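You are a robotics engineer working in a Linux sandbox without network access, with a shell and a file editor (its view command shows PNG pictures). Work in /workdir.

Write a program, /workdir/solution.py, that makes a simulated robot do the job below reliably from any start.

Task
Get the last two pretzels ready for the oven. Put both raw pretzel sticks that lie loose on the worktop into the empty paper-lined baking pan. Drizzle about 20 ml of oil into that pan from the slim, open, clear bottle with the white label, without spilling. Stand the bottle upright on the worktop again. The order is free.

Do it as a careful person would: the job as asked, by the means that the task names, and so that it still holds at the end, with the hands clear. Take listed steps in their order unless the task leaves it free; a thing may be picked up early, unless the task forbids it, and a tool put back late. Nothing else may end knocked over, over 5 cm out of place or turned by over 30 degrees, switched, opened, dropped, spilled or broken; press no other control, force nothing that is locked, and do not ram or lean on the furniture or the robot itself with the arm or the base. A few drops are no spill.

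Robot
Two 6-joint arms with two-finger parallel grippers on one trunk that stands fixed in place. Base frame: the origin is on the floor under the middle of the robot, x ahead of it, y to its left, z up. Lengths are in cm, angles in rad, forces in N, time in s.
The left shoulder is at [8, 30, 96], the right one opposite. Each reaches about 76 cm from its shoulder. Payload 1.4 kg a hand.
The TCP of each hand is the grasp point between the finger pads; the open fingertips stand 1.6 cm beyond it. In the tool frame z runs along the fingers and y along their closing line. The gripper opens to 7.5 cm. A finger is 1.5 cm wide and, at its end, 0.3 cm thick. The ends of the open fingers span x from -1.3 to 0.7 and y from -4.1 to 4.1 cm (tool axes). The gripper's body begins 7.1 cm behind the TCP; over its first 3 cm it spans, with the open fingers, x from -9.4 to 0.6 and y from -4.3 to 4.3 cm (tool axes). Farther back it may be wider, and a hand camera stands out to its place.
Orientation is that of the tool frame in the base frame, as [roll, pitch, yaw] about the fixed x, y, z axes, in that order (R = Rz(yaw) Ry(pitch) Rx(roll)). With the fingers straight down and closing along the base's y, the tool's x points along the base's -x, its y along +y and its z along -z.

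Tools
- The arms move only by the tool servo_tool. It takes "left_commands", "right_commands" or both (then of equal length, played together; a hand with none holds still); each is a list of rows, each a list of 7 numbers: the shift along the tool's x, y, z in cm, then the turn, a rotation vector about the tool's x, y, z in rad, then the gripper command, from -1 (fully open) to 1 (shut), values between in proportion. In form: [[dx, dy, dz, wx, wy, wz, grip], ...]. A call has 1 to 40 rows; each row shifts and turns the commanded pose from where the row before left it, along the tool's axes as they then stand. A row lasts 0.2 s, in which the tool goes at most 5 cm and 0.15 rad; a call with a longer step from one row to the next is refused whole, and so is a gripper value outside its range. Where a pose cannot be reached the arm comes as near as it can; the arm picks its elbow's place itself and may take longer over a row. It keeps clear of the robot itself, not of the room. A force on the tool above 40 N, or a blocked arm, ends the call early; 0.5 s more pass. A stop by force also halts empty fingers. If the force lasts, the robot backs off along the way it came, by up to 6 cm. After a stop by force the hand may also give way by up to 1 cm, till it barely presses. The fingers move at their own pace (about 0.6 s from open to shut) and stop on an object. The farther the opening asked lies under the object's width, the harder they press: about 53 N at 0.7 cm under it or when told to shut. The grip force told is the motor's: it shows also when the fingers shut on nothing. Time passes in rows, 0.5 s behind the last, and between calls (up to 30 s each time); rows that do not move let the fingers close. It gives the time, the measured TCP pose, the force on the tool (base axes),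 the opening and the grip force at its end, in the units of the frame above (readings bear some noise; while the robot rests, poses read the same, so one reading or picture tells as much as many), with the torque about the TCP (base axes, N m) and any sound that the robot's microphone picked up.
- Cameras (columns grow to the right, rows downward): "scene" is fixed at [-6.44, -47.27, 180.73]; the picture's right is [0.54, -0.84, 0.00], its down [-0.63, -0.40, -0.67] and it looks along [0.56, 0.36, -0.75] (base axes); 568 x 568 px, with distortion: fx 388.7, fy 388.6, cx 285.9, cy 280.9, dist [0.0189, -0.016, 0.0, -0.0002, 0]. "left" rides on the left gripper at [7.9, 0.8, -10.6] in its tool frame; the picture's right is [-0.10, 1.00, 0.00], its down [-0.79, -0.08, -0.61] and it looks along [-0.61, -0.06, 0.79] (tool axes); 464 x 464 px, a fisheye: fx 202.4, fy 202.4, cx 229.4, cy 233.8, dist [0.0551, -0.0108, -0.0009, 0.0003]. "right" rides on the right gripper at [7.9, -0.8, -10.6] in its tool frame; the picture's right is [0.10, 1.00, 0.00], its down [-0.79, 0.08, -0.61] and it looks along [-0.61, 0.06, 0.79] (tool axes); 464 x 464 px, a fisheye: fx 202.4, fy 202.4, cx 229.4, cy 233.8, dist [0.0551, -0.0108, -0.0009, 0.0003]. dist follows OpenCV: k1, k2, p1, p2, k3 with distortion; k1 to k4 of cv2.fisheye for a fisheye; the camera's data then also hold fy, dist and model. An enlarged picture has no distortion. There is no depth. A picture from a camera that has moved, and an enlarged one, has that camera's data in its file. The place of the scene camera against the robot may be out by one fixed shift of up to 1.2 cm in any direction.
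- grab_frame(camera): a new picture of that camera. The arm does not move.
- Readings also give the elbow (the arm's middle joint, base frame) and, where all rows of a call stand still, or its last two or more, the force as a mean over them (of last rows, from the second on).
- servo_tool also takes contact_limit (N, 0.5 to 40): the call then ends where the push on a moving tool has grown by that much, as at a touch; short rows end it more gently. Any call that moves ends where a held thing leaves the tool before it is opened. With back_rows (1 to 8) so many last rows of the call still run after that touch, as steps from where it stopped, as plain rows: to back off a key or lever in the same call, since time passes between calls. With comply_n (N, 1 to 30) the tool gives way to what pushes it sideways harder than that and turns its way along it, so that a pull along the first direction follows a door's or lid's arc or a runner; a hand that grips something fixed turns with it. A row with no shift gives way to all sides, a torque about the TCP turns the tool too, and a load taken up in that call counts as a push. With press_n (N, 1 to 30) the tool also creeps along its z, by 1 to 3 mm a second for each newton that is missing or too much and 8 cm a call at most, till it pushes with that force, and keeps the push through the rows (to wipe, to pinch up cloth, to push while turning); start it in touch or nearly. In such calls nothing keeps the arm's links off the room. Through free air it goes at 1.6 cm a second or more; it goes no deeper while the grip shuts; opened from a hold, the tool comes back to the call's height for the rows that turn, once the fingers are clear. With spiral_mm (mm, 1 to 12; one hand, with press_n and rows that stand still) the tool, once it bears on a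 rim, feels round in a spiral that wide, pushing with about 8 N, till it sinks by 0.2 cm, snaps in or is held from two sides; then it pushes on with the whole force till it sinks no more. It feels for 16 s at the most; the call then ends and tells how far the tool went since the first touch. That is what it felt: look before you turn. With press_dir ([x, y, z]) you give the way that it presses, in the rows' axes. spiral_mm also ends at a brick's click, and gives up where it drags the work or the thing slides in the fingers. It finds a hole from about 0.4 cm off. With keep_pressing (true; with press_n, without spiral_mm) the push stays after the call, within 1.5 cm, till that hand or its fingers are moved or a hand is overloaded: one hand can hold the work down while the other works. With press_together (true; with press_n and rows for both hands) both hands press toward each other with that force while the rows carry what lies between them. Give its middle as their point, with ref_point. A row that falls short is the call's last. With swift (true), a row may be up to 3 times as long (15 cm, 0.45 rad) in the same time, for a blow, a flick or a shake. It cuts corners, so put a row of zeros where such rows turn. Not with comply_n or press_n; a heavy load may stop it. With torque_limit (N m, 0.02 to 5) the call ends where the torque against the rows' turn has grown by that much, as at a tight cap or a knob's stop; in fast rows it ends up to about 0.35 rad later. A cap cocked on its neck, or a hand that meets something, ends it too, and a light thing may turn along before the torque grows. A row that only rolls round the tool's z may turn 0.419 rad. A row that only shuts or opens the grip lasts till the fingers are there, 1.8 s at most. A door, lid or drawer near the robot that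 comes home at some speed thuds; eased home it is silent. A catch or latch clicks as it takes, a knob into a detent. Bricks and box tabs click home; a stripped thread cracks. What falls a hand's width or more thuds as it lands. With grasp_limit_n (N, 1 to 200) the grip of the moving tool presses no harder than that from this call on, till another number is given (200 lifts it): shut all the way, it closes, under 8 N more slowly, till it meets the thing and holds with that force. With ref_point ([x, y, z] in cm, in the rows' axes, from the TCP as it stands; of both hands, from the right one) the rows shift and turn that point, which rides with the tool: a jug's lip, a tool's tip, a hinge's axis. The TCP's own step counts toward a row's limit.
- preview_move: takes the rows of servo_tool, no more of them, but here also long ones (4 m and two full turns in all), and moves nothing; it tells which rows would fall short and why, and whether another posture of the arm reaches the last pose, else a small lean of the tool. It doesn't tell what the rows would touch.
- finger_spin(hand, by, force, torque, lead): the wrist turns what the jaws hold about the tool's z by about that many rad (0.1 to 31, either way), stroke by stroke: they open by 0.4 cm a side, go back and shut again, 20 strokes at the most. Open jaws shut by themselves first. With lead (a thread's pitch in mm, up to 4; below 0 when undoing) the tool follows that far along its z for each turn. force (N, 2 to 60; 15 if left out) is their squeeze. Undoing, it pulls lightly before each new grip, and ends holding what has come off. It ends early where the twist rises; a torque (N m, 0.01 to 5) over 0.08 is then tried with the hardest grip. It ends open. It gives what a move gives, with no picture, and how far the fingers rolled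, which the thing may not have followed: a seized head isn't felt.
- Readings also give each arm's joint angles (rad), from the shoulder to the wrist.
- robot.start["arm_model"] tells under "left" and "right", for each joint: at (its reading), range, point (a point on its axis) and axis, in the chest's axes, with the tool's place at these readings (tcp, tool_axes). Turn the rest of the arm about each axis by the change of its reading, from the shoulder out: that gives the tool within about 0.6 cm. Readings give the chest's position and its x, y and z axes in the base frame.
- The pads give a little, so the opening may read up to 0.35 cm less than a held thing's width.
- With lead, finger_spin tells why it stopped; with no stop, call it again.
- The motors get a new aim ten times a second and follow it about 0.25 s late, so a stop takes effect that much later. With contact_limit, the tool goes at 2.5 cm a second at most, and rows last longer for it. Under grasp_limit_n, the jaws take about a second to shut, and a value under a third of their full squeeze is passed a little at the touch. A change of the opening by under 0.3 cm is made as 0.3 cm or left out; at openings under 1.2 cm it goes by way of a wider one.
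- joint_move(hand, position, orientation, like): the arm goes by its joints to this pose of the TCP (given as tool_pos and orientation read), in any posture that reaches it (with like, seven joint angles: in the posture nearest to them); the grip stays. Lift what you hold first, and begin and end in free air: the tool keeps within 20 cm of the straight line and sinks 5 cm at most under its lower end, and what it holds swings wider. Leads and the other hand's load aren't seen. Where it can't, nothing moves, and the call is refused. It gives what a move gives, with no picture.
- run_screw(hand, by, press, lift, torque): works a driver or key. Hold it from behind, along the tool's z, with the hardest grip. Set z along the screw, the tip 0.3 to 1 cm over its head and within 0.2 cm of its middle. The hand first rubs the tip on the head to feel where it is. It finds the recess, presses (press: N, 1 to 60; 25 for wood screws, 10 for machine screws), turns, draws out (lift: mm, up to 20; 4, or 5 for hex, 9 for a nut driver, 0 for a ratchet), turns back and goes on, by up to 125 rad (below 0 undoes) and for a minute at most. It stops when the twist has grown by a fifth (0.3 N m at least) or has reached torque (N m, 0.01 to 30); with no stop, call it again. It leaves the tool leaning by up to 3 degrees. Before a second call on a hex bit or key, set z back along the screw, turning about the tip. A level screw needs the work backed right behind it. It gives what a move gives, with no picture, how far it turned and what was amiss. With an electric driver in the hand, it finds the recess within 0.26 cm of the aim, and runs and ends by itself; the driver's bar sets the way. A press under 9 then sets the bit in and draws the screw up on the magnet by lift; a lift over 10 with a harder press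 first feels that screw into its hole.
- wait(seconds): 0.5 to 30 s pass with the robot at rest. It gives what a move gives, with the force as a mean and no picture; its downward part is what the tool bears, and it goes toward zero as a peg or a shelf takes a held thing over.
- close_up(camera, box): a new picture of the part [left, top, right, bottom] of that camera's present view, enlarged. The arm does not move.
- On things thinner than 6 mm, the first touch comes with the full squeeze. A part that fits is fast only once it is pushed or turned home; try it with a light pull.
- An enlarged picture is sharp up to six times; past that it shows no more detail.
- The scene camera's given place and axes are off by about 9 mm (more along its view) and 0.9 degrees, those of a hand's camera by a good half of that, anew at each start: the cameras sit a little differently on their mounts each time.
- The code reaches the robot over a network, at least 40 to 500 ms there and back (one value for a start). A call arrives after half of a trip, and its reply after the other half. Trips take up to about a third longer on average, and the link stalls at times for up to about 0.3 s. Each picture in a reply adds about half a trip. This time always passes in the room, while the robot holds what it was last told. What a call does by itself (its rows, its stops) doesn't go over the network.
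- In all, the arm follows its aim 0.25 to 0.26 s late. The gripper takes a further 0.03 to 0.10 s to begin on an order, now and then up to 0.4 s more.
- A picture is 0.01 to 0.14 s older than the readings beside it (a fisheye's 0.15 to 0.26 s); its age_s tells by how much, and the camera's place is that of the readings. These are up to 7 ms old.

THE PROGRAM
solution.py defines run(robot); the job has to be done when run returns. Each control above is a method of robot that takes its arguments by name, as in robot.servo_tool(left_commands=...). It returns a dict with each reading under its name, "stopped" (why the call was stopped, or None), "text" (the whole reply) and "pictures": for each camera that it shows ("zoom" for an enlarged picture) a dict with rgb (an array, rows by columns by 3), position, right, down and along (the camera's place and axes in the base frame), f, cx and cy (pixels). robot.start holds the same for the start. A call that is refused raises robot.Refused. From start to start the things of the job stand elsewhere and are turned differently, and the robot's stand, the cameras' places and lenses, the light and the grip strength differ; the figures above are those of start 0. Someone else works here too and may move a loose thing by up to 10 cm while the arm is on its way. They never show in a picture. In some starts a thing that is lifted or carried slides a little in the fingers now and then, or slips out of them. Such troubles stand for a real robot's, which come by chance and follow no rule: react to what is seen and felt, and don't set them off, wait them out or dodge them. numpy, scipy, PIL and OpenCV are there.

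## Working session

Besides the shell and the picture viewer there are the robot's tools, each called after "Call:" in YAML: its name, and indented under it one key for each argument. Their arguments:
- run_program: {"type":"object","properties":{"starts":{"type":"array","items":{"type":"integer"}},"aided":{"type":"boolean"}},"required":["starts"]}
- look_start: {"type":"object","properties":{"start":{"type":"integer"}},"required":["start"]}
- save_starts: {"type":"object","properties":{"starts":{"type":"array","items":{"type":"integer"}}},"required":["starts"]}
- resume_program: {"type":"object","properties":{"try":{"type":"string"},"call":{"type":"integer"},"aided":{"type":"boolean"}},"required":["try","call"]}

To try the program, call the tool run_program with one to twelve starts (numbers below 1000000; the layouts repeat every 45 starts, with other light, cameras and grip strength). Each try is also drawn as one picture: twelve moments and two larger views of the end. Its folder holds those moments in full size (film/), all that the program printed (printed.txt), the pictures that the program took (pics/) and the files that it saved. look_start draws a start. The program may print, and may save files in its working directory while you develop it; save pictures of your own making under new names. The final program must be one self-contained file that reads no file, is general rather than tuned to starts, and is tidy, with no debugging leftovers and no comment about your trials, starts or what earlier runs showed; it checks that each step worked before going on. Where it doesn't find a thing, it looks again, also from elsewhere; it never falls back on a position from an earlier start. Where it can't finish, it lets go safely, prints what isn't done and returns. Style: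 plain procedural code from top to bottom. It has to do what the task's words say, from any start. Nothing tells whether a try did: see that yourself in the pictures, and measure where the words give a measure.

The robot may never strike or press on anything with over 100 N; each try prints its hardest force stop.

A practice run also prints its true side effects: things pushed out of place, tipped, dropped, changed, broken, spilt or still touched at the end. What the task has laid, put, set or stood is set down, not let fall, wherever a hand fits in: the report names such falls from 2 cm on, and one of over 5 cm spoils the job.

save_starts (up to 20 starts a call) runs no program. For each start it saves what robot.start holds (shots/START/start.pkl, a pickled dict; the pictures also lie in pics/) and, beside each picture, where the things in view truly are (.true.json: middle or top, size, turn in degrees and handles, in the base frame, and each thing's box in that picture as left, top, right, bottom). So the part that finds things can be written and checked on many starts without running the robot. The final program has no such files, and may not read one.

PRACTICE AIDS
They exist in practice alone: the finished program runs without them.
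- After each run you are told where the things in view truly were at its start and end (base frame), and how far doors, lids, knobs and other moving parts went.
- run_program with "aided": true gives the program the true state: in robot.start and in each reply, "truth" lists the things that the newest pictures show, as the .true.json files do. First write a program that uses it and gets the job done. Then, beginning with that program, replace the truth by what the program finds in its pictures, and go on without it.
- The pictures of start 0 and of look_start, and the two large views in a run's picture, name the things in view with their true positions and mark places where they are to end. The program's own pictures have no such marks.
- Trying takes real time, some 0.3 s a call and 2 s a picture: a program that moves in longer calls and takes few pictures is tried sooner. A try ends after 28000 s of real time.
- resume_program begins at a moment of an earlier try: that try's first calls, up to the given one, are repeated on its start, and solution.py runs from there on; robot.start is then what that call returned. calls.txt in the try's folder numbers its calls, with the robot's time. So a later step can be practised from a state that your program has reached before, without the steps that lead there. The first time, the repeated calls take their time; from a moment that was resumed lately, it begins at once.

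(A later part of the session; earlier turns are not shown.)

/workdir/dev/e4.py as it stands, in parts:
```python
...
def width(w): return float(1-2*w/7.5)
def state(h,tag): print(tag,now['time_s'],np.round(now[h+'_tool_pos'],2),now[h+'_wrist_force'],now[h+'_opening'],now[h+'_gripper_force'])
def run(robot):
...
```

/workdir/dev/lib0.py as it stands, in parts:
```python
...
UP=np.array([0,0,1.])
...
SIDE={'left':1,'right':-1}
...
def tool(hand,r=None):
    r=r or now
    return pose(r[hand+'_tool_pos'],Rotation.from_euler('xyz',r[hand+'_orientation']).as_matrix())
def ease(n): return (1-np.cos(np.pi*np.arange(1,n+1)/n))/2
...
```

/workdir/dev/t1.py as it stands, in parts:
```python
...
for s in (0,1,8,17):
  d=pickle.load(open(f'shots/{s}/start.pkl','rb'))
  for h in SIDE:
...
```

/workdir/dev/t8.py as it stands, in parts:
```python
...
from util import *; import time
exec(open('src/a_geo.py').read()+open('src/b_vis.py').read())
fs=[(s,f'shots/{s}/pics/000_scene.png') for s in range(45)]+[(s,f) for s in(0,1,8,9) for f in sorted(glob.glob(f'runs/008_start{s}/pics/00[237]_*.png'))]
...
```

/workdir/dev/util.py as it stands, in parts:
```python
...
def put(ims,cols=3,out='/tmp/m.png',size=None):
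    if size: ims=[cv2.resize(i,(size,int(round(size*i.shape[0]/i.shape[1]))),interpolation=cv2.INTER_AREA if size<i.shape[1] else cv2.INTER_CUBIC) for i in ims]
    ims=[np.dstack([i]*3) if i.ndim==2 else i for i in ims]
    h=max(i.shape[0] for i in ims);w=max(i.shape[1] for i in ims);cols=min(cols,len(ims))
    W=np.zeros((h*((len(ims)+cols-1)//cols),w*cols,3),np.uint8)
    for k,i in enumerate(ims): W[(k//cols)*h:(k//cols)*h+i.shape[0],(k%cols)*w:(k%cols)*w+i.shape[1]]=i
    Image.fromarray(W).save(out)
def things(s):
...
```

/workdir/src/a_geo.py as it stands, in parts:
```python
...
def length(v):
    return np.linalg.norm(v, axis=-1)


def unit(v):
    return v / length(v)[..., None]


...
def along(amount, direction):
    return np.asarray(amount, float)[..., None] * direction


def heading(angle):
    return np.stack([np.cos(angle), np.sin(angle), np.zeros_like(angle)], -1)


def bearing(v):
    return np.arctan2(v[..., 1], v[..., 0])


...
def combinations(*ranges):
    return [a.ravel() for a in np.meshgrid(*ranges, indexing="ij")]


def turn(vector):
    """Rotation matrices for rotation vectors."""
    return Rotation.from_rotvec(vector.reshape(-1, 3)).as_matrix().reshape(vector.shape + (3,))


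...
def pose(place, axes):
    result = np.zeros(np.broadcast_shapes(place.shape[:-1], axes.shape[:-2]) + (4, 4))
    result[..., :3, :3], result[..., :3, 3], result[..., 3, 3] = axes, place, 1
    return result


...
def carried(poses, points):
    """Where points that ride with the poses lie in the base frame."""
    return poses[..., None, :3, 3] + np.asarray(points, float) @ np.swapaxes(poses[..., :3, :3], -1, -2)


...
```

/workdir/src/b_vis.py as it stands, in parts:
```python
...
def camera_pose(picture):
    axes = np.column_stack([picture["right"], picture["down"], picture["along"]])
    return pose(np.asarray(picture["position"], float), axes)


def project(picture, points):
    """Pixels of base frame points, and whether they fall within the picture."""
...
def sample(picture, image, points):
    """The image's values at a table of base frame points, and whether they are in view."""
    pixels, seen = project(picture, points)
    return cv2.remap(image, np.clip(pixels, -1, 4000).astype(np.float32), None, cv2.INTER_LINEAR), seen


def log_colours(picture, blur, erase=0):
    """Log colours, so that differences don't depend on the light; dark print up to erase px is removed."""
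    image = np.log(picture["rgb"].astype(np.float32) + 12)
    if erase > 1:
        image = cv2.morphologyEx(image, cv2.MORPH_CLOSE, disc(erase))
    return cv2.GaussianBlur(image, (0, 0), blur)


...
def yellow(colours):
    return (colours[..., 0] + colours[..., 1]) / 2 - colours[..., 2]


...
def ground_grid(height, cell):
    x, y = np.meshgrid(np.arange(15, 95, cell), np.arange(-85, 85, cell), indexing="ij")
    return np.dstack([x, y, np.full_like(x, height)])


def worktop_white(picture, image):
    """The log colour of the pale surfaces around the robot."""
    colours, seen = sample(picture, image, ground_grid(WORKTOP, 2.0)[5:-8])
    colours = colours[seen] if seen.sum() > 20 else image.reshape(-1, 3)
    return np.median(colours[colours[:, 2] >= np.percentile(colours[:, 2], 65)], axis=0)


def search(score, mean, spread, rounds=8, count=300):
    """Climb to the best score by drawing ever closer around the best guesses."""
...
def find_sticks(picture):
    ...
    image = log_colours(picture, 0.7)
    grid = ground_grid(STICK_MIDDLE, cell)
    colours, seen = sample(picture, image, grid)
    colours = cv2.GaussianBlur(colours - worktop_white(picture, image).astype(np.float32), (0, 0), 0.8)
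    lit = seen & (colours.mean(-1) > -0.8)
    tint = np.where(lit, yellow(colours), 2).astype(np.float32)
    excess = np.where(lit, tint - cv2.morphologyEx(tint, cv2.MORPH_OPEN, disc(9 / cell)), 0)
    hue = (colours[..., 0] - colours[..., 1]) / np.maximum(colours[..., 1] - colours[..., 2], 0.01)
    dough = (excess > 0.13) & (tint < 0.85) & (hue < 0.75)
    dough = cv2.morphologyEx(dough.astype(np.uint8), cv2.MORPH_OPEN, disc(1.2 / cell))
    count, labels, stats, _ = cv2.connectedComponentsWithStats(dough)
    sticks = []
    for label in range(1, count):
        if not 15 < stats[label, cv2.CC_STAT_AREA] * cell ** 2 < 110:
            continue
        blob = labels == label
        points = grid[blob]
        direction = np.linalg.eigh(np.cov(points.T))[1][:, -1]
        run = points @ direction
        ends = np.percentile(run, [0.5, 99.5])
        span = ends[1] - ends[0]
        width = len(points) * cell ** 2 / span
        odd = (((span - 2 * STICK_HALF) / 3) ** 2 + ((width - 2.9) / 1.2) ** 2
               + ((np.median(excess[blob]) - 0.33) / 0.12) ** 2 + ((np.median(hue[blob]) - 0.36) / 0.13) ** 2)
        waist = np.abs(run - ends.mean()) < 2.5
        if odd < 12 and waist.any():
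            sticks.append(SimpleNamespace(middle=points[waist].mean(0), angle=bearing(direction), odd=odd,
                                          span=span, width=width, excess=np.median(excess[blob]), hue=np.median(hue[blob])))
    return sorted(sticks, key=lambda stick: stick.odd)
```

```bash
cd /workdir; python - <<'E'
s=open('src/b_vis.py').read()
s=s.replace("(excess > 0.13)","(excess > 0.11)").replace("((np.median(excess[blob]) - 0.33) / 0.12) ** 2 + ((np.median(hue[blob]) - 0.36) / 0.13) ** 2","((np.median(excess[blob]) - 0.19) / 0.055) ** 2 + ((np.median(hue[blob]) - 0.38) / 0.12) ** 2")
open('src/b_vis.py','w').write(s)
E
cat > src/c_bot.py <<'E'
# ---------------------------------------------------------------- finding the bottle

def above_fingers(picture, points):
    """Whether points lie in the part of a picture that the camera's own gripper leaves free."""
    if picture["camera"] == "scene":
        return np.ones(points.shape[:-1], bool)
    ray = points - picture["position"]
    return ray @ picture["down"] < -0.12 * (ray @ picture["along"])


def bottle_cues(picture, image, foot, axis, gap):
    """Matches of the label's lower edge, its upper edge, the bottle's sides and the oil's lower edge."""
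    toward = picture["position"] - foot
    toward = toward - along(dot(toward, axis), axis)
    bulge = 1 / np.sqrt(1 - np.minimum(BOTTLE_RADIUS / length(toward), 0.7) ** 2)
    front = unit(toward)
    side = np.cross(axis, front)

    def at(ahead, aside, height, scale=1.0):
        ahead, aside, height = np.broadcast_arrays(ahead, aside, height)
        points = (foot[:, None] + along(ahead, front[:, None]) + along(aside, along(scale, side)[:, None])
                  + along(height, axis[:, None]))
        colours, seen = sample(picture, image, points)
        return colours, seen & above_fingers(picture, points)

    def match(step, seen):
        return (np.tanh(step) * seen).sum(1) / np.maximum(seen.sum(1), seen.shape[1] / 2)

    def across_ring(radius, height):
        around = np.linspace(-1.15, 1.15, 15)
        (upper, seen), (lower, _) = (at(radius * np.cos(around), radius * np.sin(around), height + s) for s in (gap, -gap))
        return upper - lower, seen

    sign, height = combinations([-1.0, 1.0], np.linspace(0.9, 10.0, 20))
    flank = [at(0.0, sign * (BOTTLE_RADIUS + s * gap), height, bulge) for s in (-1, 1, -3, 3)]
    step = flank[0][0] - flank[1][0]
    if gap < 0.25:
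        step = 1.5 * step - 0.5 * (flank[2][0] - flank[3][0])
    low, seen_low = across_ring(BOTTLE_RADIUS, LABEL_LOW)
    high, seen_high = across_ring(BOTTLE_RADIUS, LABEL_HIGH)
    oil, seen_oil = across_ring(BORE[0], BORE_AT[0])
    return np.column_stack([match(np.minimum(low[..., 2], -1.5 * yellow(low)) / 0.4, seen_low),
                            match(-high.mean(-1) / 0.15, seen_high),
                            match((np.abs(step).max(-1) + np.abs(step[..., 0] - step[..., 2])) / 0.2, flank[1][1]),
                            match(yellow(oil) / 0.3, seen_oil)])


def fit_bottle(picture, foot, axis, gaps, weights=(1, 0.4, 1.5, 0.5), lean=0.04):
    """Foot, axis and match of the bottle, searched ever more finely around a guess."""
    sight = unit(foot - picture["position"])
    side = unit(np.cross(axis, sight))
    shifts = np.array([sight, side, np.cross(sight, side)])
    leans = np.array([np.cross(side, axis), side])
    per_cm = picture["f"] / length(foot - picture["position"])

    def placed(g):
        tilted = unit(axis + g[:, 3:] @ leans)
        return foot + g[:, :3] @ shifts + 2 * (axis - tilted), tilted

    def score(g):
        cues = bottle_cues(picture, image, *placed(g), gap)
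        return np.average(cues, axis=1, weights=weights) - 0.004 * dot(g[:, 3:], g[:, 3:]) / lean ** 2

    guess = np.zeros(5)
    for gap in np.maximum(gaps, 1 / per_cm):
        image = log_colours(picture, max(0.6, 0.5 * gap * per_cm), 0.2 * per_cm)
        guess, match = search(score, guess, [3 * gap, 1.5 * gap, 1.5 * gap, lean, lean / 2], 7, 200)
    foot, axis = placed(guess[None])
    return foot[0], axis[0], match


def find_bottle(picture, near=None, within=16.0):
    """Foot, axis and match of the likeliest upright bottle with a white label over a band of oil."""
    eye = picture["position"]
    image = log_colours(picture, 1.0)
    colours = image - worktop_white(picture, image).astype(np.float32)
    grid = ground_grid(WORKTOP, 0.7)
    front = along(BOTTLE_RADIUS, heading(bearing(eye - grid)))
    band, seen = sample(picture, colours, grid + front + UP)
    label, _ = sample(picture, colours, grid + front + 2.8 * UP)
    amber = (yellow(band) - yellow(label)) * seen * (label.mean(-1) > -0.7) * (np.abs(yellow(label)) < 0.25)
    if near is not None:
        amber *= length(grid - near) < within
    feet = grid.reshape(-1, 3)[np.argsort(-amber.ravel())[:min(600, (amber > 0.15).sum())]]
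    if not len(feet):
        return None, None, 0.0
    feet = np.concatenate([eye + scale * (feet - eye) for scale in (0.87, 1.0, 1.15)])
    cues = bottle_cues(picture, image, feet, np.tile(UP, (len(feet), 1)), 0.6)
    scores = np.average(cues, axis=1, weights=(1, 0.4, 1, 0.8))
    found = []
    while len(found) < 3 and scores.max() > 0.25:
        foot = feet[scores.argmax()]
        found.append(fit_bottle(picture, foot, UP, (0.5, 0.2, 0.08)))
        scores[length(np.cross(feet - eye, unit(foot - eye))) < 4] = 0
    return max(found, key=lambda fit: fit[2], default=(None, None, 0.0))


def on_worktop(picture, foot):
    """The place on the worktop that has this point's bearing and distance from the camera."""
    eye = picture["position"]
    reach = np.sqrt(max(length(foot - eye) ** 2 - (eye[2] - WORKTOP) ** 2, 0))
    return np.append(eye[:2], WORKTOP) + reach * heading(bearing(foot - eye))


def finger_offset(picture, tool, opening):
    """How far along the tool's y the open fingers appear from where they should, or None."""
    image = log_colours(picture, 0.7).mean(-1)
    offsets, back = np.arange(-1.2, 1.21, 0.03), np.linspace(0, 1, 14)
    found = []
    for sign in (-1, 1):
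        def shade(inward):
            y = offsets[:, None] + sign * (opening / 2 - inward)
            points = np.stack(np.broadcast_arrays(-0.8 - 2 * back, y, 1.0 - 4 * back), -1)
            return sample(picture, image, carried(tool, points))[0]
        edge = np.tanh((shade(0.1) - shade(-0.1)) / 0.5).mean(1)
        found.append((offsets[edge.argmax()], edge.max()))
    (first, clear_first), (second, clear_second) = found
    return (first + second) / 2, first - second, min(clear_first, clear_second)


# ---------------------------------------------------------------- gauging the oil

def volume_below(tilt, level):
    """What the tilted bottle holds below a level, which is counted from the middle of its foot."""
    height = np.linspace(BORE_AT[0], BOTTLE_HEIGHT, 300)
    radius = np.interp(height, BORE_AT, BORE)
    depth = np.clip((level - height * np.cos(tilt)) / (radius * np.sin(tilt)), -1, 1)
    return float((radius ** 2 * (np.arccos(-depth) + depth * np.sqrt(1 - depth ** 2))).mean() * np.ptp(height))


def solve(rising, low, high):
    """Where a rising function passes zero."""
    for _ in range(30):
        middle = (low + high) / 2
        low, high = (middle, high) if rising(middle) < 0 else (low, middle)
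    return middle


def oil_shore(axis, up, level):
    """Where the oil's surface meets the bottom and the wall, for rows of up vectors and levels."""
    upright = up @ axis
    across = up - along(upright, axis)
    height = np.concatenate([np.full(14, BORE_AT[0]), np.tile(np.linspace(0.15, 3, 20), 2)])
    share = np.concatenate([np.linspace(-0.9, 0.9, 14), np.repeat([-1, 1], 20)])
    rise = (level[:, None] - height * upright[:, None]) / length(across)[:, None]
    half = np.sqrt(np.maximum(np.interp(height, BORE_AT, BORE) ** 2 - rise ** 2, 0))
    across = unit(across)[:, None]
    return along(height, axis) + along(rise, across) + along(share * half, np.cross(axis, across)), half > 0.5


def oil_level(picture, foot, axis):
    """The level of the oil seen through the clear band under the label, and the match."""
    image = log_colours(picture, 0.8)
    layers = np.dstack([image[..., 2], yellow(image)])
    level, roll = combinations(np.arange(-2.0, 2.6, 0.02), np.arange(-8, 8.1, 1.0) * DEG)
    up = turn(along(roll, axis)) @ UP
    shore, wet = oil_shore(axis, up, level)
    height, ray = shore @ axis, picture["position"] - foot - shore
    out, ray_out = shore - along(height, axis), ray - along(ray @ axis, axis)
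    a, b = dot(ray_out, ray_out), dot(ray_out, out)
    leaves = (np.sqrt(np.maximum(b * b - a * (dot(out, out) - BOTTLE_RADIUS ** 2), 0)) - b) / a
    wet &= (height + leaves * (ray @ axis) < LABEL_LOW - 0.08) & ((height < 0.12) | (b < 0))
    dry, just_dry, just_wet, deep = (sample(picture, layers, foot + oil_shore(axis, up, level + d)[0])[0]
                                     for d in (0.15, 0.05, -0.05, -0.4))
    cues = np.tanh((just_dry - just_wet)[..., 0] / 0.25) + 0.6 * np.tanh((deep - dry)[..., 1] / 0.3)
    scores = (cues * wet).sum(1) / np.maximum(wet.sum(1), 16) / 1.6
    return np.average(level, weights=np.exp((scores - scores.max()) / 0.01)), scores.max()


E
cat >> dev/util.py <<'E'
_load=load
def load(path):
    d=_load(path); n=os.path.basename(path)
    d['camera']='scene' if 'scene' in n or d['position'][2]>140 else 'left' if 'left' in n else 'right'
    return d
def parts(*names): return ''.join(open(f).read() for f in sorted(glob.glob('/workdir/src/*.py')) if os.path.basename(f)[0] in names)
E
cat > dev/t9.py <<'E'
import sys; sys.path.insert(0,'dev')
from util import *; import time
exec(parts('a','b','c'))
fs=[(s,f'shots/{s}/pics/000_scene.png') for s in range(0,45,3)]+[(s,f) for s in(0,1,8,9) for f in sorted(glob.glob(f'runs/008_start{s}/pics/00[23]_*.png')+glob.glob(f'runs/008_start{s}/pics/0[67]*_right.png'))]+[(0,f) for f in sorted(glob.glob('runs/005_start0/pics/0[012]*_right.png'))]
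for s,f in fs:
    p=load(f); T=things(s); t0=time.time(); b,a,q=find_bottle(p); t1=time.time()
    e=None if b is None else ((b-T['oil bottle']['centre']+10.3*UP).round(1),(on_worktop(p,b)-T['oil bottle']['centre'])[:2].round(1),a[:2].round(2))
    fo=''
    if p['camera']!='scene':
        C=camera_pose(p); sg=SIDE[p['camera']]; M=pose(np.array([7.95,.8*sg,-10.65]),np.array([[-.096*sg,.995,0],[-.787,-.076*sg,-.612],[-.609,-.059*sg,.791]]).T)
        fo=np.round(finger_offset(p,C@np.linalg.inv(M),7.5),2)
    print(s,f[-13:-4],'q%.2f'%q,e,'%.1fs'%(t1-t0),fo)
E
python dev/t9.py
```

```text
0 000_scene q0.47 (array([-19.6,  71.8,  11.9]), array([-27.9,  60. ]), array([-0.  , -0.01])) 0.9s 
3 000_scene q0.49 (array([ -6.3, 134.8, -14. ]), array([ -3.3, 142.5]), array([ 0.09, -0.03])) 0.9s 
6 000_scene q0.50 (array([-0.2,  0.5,  0.5]), array([-0.3, -0.2]), array([ 0.01, -0.  ])) 0.9s 
9 000_scene q0.30 (array([31.3, 72.8, -9.7]), array([33.8, 79.5]), array([-0.03, -0.03])) 0.9s 
12 000_scene q0.37 (array([-15.4,  53.5,  10.1]), array([-15.2,  46.8]), array([0.01, 0.01])) 0.9s 
15 000_scene q0.47 (array([38.1, 35.7,  9.2]), array([35.6, 30.2]), array([0.01, 0.01])) 0.9s 
18 000_scene q0.42 (array([-3.4, 71.1,  2.1]), array([-4.2, 69.2]), array([ 0.03, -0.01])) 1.0s 
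21 000_scene q0.53 (array([-0.3, -3.9, -1. ]), array([-0.2, -4.5]), array([-0.01, -0.04])) 0.9s 
24 000_scene q0.39 (array([16.2,  9.9, 13.1]), array([12.9, 22.9]), array([-0.02,  0.  ])) 0.8s 
27 000_scene q0.50 (array([ 11.9, 128. ,   3.2]), array([ 10.8, 126.3]), array([0.02, 0.04])) 1.0s 
30 000_scene q0.53 (array([1.9, 4.7, 0.2]), array([1.8, 4.8]), array([-0.  , -0.01])) 1.0s 
33 000_scene q0.44 (array([ 0.3, 86.6, -7.9]), array([ 2.3, 93.4]), array([ 0., -0.])) 1.1s 
36 000_scene q0.44 (array([27.5, 49.1, 11.3]), array([18.8, 40.6]), array([ 0.02, -0.01])) 1.1s 
39 000_scene q0.44 (array([22.3, 78.9,  2.9]), array([21.7, 76.2]), array([0.03, 0.  ])) 1.3s 
42 000_scene q0.37 (array([33.3, 29.7, 16.2]), array([11.2, 17.9]), array([ 0.02, -0.03])) 1.2s 
0 /002_left q0.68 (array([ 6.8, -5.4, -1.2]), array([ 7. , -5.7]), array([ 0.02, -0.02])) 1.4s [-0.48  1.44  0.09]
0 003_right q0.66 (array([ 0.9, -1. ,  1.9]), array([-0.1, -0.4]), array([-0.02,  0.01])) 1.5s [0.17 0.51 0.68]
1 /002_left q0.62 (array([ 2.2, -1.3,  2.4]), array([ 1.6, -0.4]), array([-0.02, -0.03])) 1.5s [-0.3   0.78  0.47]
1 003_right q0.42 (array([ 4.8,  3.9, -3.2]), array([6.3, 4.6]), array([ 0.07, -0.03])) 0.6s [ 0.42 -0.18  0.65]
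1 063_right q0.38 (array([ 6.8,  4.6, -4.4]), array([8.8, 5.6]), array([ 0.06, -0.01])) 0.5s [ 0.42 -0.18  0.64]
8 /002_left q0.46 (array([65.2, 59. , -7.1]), array([67.5, 58.1]), array([0.01, 0.01])) 1.3s [-0.15  0.12  0.41]
8 003_right q0.38 (array([-13.8,   5.2,  -1.3]), array([-13.2,   4.3]), array([0.04, 0.04])) 0.7s [0.03 0.06 0.72]
8 062_right q0.39 (array([-5.3, 72.4,  0.7]), array([-5.5, 71.8]), array([ 0.06, -0.02])) 1.0s [0.05 0.09 0.8 ]
8 065_right q0.50 (array([ 3.5, -3.1, -1.2]), array([ 3.8, -3.4]), array([0.02, 0.01])) 1.2s [0.06 0.06 0.25]
8 069_right q0.62 (array([ 0.5, -0.4,  0.4]), array([ 0.5, -0.4]), array([ 0.01, -0.01])) 1.2s [0.05 0.09 0.35]
9 /002_left q0.66 (array([ 6.6, -9.5, -5.3]), array([  7.6, -11.1]), array([-0.02, -0.03])) 1.5s [0.29 0.03 0.88]
9 003_right q0.54 (array([-1.3,  0.4, -0. ]), array([-1.3,  0.4]), array([-0.02,  0.01])) 1.6s [0.06 0.6  0.62]
9 064_right q0.54 (array([-0. ,  0.3, -1.1]), array([0.7, 0.2]), array([ 0.01, -0.01])) 1.5s [0.06 0.6  0.61]
9 067_right q0.60 (array([ 0.4,  0. , -0.4]), array([ 0.6, -0. ]), array([0.01, 0.02])) 1.0s [0.08 0.57 0.71]
9 071_right q0.61 (array([ 1. , -0.2, -0.4]), array([ 1.1, -0.2]), array([0.01, 0.03])) 1.2s [0.08 0.57 0.78]
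0 000_right q0.00 None 0.2s [-0.16  1.23  0.06]
0 004_right q0.58 (array([-0.1, -1.5,  1.9]), array([-0.9, -1. ]), array([-0.06,  0.06])) 1.5s [0.18 0.54 0.45]
0 010_right q0.66 (array([ 0.8, -1.2,  1.3]), array([ 0.6, -1.1]), array([-0.  ,  0.02])) 1.4s [0.18 0.54 0.5 ]
0 016_right q0.69 (array([ 0.6, -0.5,  1.2]), array([ 0.4, -0.4]), array([-0.  ,  0.01])) 1.3s [0.18 0.54 0.64]
0 019_right q0.53 (array([ 0.6, -0.5,  1. ]), array([ 0.3, -0.4]), array([0.02, 0.01])) 1.2s [0.17 0.51 0.6 ]
0 022_right q0.61 (array([ 0.7, -0.1,  1.2]), array([0.4, 0. ]), array([-0.01,  0.03])) 1.3s [0.5  1.29 0.3 ]
```

```bash
cd /workdir; cat > /tmp/a.py <<'E'
import sys; sys.path.insert(0,'dev')
from util import *
exec(parts('a','b','c'))
# average finger picture on the tool plane x = 0
out=[]
for hand in SIDE:
  acc=[]
  for s in range(45):
    S=pickle.load(open(f'shots/{s}/start.pkl','rb')); p=load(f'shots/{s}/pics/000_{hand}.png')
    T=pose(np.array(S[hand+'_tool_pos']),Rotation.from_euler('xyz',S[hand+'_orientation']).as_matrix())
    z,y=np.meshgrid(np.arange(3,-5,-.02),np.arange(-8,8,.02),indexing='ij')
    m,_=sample(p,p['rgb'],carried(T,np.dstack([0*y,y,z]))); acc.append(m)
  a=np.clip(np.median(acc,0)*1.8,0,255).astype(np.uint8)
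  for k in range(0,800,50): a[::4,k]=(255,0,0)
  for k in range(0,400,50): a[k,::4]=(255,0,0)
  out+=[a,np.clip(acc[3]*1.8,0,255).astype(np.uint8)]
put(out,2)
E
python /tmp/a.py
```

```text
(no output)
```

View /tmp/m.png

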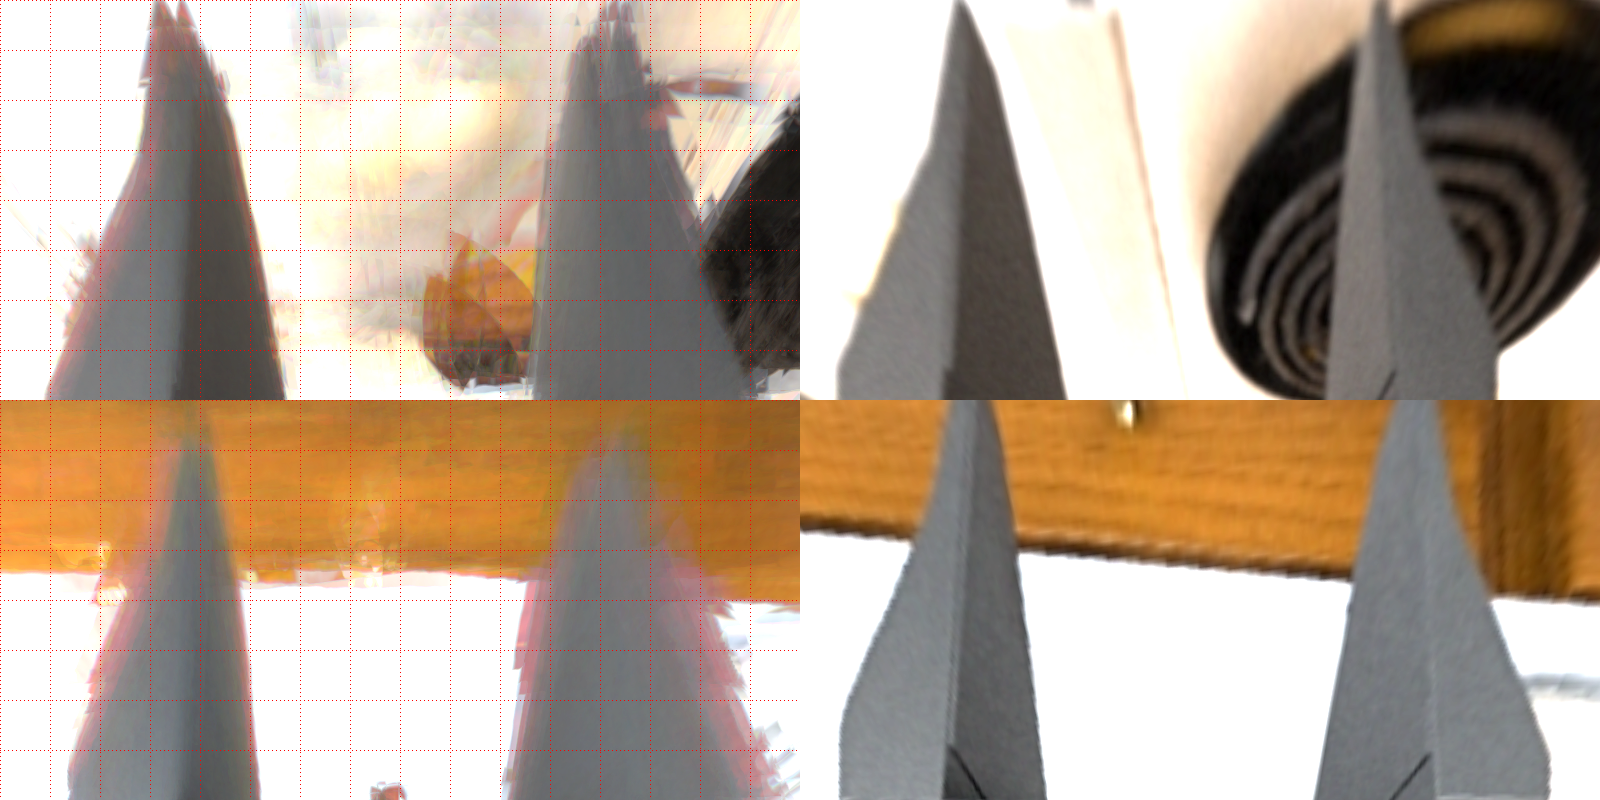

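```bash
cd /workdir; python - <<'E'
s=open('src/c_bot.py').read()
i=s.index('def finger_offset'); j=s.index('# ---------------------------------------------------------------- gauging')
s=s[:i]+'''def mount_error(picture, tool):
    """Where the fully open fingers appear against where they are, in tool axes, and the match."""
    image = log_colours(picture, 0.7)
    s = np.linspace(0, 1, 8)[:, None]
    inner = (1 - s) * [-1.3, 3.75, 1.6] + s * [-3.6, 3.75, -1.4]
    outer = (1 - s) * [0.65, 4.84, -0.9] + s * [0.65, 5.85, -3.2]
    tip = (1 - s[::2]) * [0.65, 4.25, 1.2] + s[::2] * [0.65, 4.7, -0.5]
    edge = np.concatenate([inner, outer, tip])
    outward = np.array([[0, -1, 0]] * 8 + [[0, 1, 0]] * 12)
    edge, outward = (np.concatenate([a, a * [1, -1, 1]]) for a in (edge, outward))

    def score(shift, gap):
        beside, finger = (sample(picture, image, carried(tool, edge + shift[:, None] + d * outward))[0] for d in (gap, -gap))
        return np.tanh((beside - finger).max(-1) / 0.5).mean(1) - 0.01 * dot(shift, shift)

    shift, _ = search(lambda g: score(g, 0.25), np.zeros(3), [0.5] * 3, 5, 200)
    return search(lambda g: score(g, 0.08), shift, [0.2] * 3, 5, 200)


'''+s[j:]
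open('src/c_bot.py','w').write(s)
E
cat > /tmp/a.py <<'E'
import sys; sys.path.insert(0,'dev')
from util import *
exec(parts('a','b','c'))
for hand in SIDE:
  acc=[]
  for s in range(45):
    S=pickle.load(open(f'shots/{s}/start.pkl','rb')); p=load(f'shots/{s}/pics/000_{hand}.png')
    T=pose(np.array(S[hand+'_tool_pos']),Rotation.from_euler('xyz',S[hand+'_orientation']).as_matrix())
    e,q=mount_error(p,T); acc.append([*e,q])
  acc=np.array(acc); g=acc[:,3]>0.5; print(hand,g.sum(),acc[g].mean(0).round(2),acc[g].std(0).round(2))
for s,f in [(s,f) for s in(0,1,8,9) for f in sorted(glob.glob(f'runs/008_start{s}/pics/00[023]_[lr]*.png')+glob.glob(f'runs/008_start{s}/pics/0[67]*_right.png'))]+[(0,f) for f in sorted(glob.glob('runs/005_start0/pics/0[01]*_right.png'))]:
    p=load(f); C=camera_pose(p); sg=SIDE[p['camera']]; M=pose(np.array([7.95,.8*sg,-10.65]),np.array([[-.096*sg,.995,0],[-.787,-.076*sg,-.612],[-.609,-.059*sg,.791]]).T)
    e,q=mount_error(p,C@np.linalg.inv(M)); print(s,f[-13:-4],e.round(2),'%.2f'%q)
E
python /tmp/a.py
```

```text
left 24 [ 0.02 -0.04 -1.16  0.64] [0.35 0.3  0.37 0.08]
right 31 [ 0.   -0.09 -1.26  0.73] [0.47 0.35 0.51 0.11]
0 /000_left [0.64 1.6  0.16] 0.16
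0 000_right [-0.04  0.27 -0.38] 0.50
0 /002_left [ 0.1   0.16 -1.63] 0.54
0 003_right [-0.04  0.25 -0.51] 0.74
1 /000_left [ 0.57  0.1  -0.95] 0.64
1 000_right [ 0.31  0.46 -1.97] 0.76
1 /002_left [-0.09 -0.35  0.13] 0.43
1 003_right [ 0.3   0.45 -1.94] 0.71
1 063_right [ 0.3   0.45 -1.92] 0.71
8 /000_left [-0.95  0.13 -0.4 ] 0.49
8 000_right [ 0.15  0.06 -1.84] 0.72
8 /002_left [-0.09 -0.13 -1.9 ] 0.73
8 003_right [ 0.1   0.05 -1.76] 0.78
8 062_right [ 0.05  0.07 -1.63] 0.77
8 065_right [ 0.03  0.07 -1.58] 0.68
8 069_right [ 0.05  0.07 -1.66] 0.67
9 /000_left [ 0.98  0.29 -0.16] 0.35
9 000_right [-0.54  0.16 -0.48] 0.45
9 /002_left [ 0.16  0.27 -1.69] 0.80
9 003_right [-0.48  0.16 -0.7 ] 0.83
9 064_right [-0.48  0.16 -0.7 ] 0.83
9 067_right [-0.48  0.16 -0.72] 0.83
9 071_right [-0.47  0.16 -0.73] 0.83
0 000_right [-0.04  0.27 -0.38] 0.50
0 004_right [-0.06  0.27 -0.34] 0.76
0 010_right [-0.05  0.28 -0.36] 0.77
0 016_right [-0.06  0.27 -0.34] 0.80
0 019_right [-0.05  0.27 -0.37] 0.78
```

```bash
cd /workdir; cat > /tmp/a.py <<'E'
import sys; sys.path.insert(0,'dev')
from util import *
exec(parts('a','b','c'))
ims=[]
s = np.linspace(0, 1, 8)[:, None]
inner = (1 - s) * [-1.3, 3.75, 1.6] + s * [-3.6, 3.75, -1.4]
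outer = (1 - s) * [0.65, 4.84, -0.9] + s * [0.65, 5.85, -3.2]
tip = (1 - s[::2]) * [0.65, 4.25, 1.2] + s[::2] * [0.65, 4.7, -0.5]
edge = np.concatenate([inner, outer, tip]); edge=np.concatenate([edge,edge*[1,-1,1]])
for f in ['runs/008_start0/pics/003_right.png','runs/008_start1/pics/003_right.png','runs/008_start8/pics/003_right.png','runs/008_start9/pics/002_left.png']:
    p=load(f); C=camera_pose(p); sg=SIDE[p['camera']]; M=pose(np.array([7.95,.8*sg,-10.65]),np.array([[-.096*sg,.995,0],[-.787,-.076*sg,-.612],[-.609,-.059*sg,.791]]).T)
    T=C@np.linalg.inv(M); e,q=mount_error(p,T); im=cv2.resize(p['rgb'],None,fx=3,fy=3,interpolation=cv2.INTER_CUBIC)
    for sh,col in((0,(255,0,0)),(e,(0,255,0))):
        for u in project(p,carried(T,edge+sh))[0]: cv2.circle(im,tuple(np.round(u*3+1).astype(int)),2,col,-1)
    ims.append(im[560:1050,250:1150])
put(ims,2)
E
python /tmp/a.py
```

```text
(no output)
```

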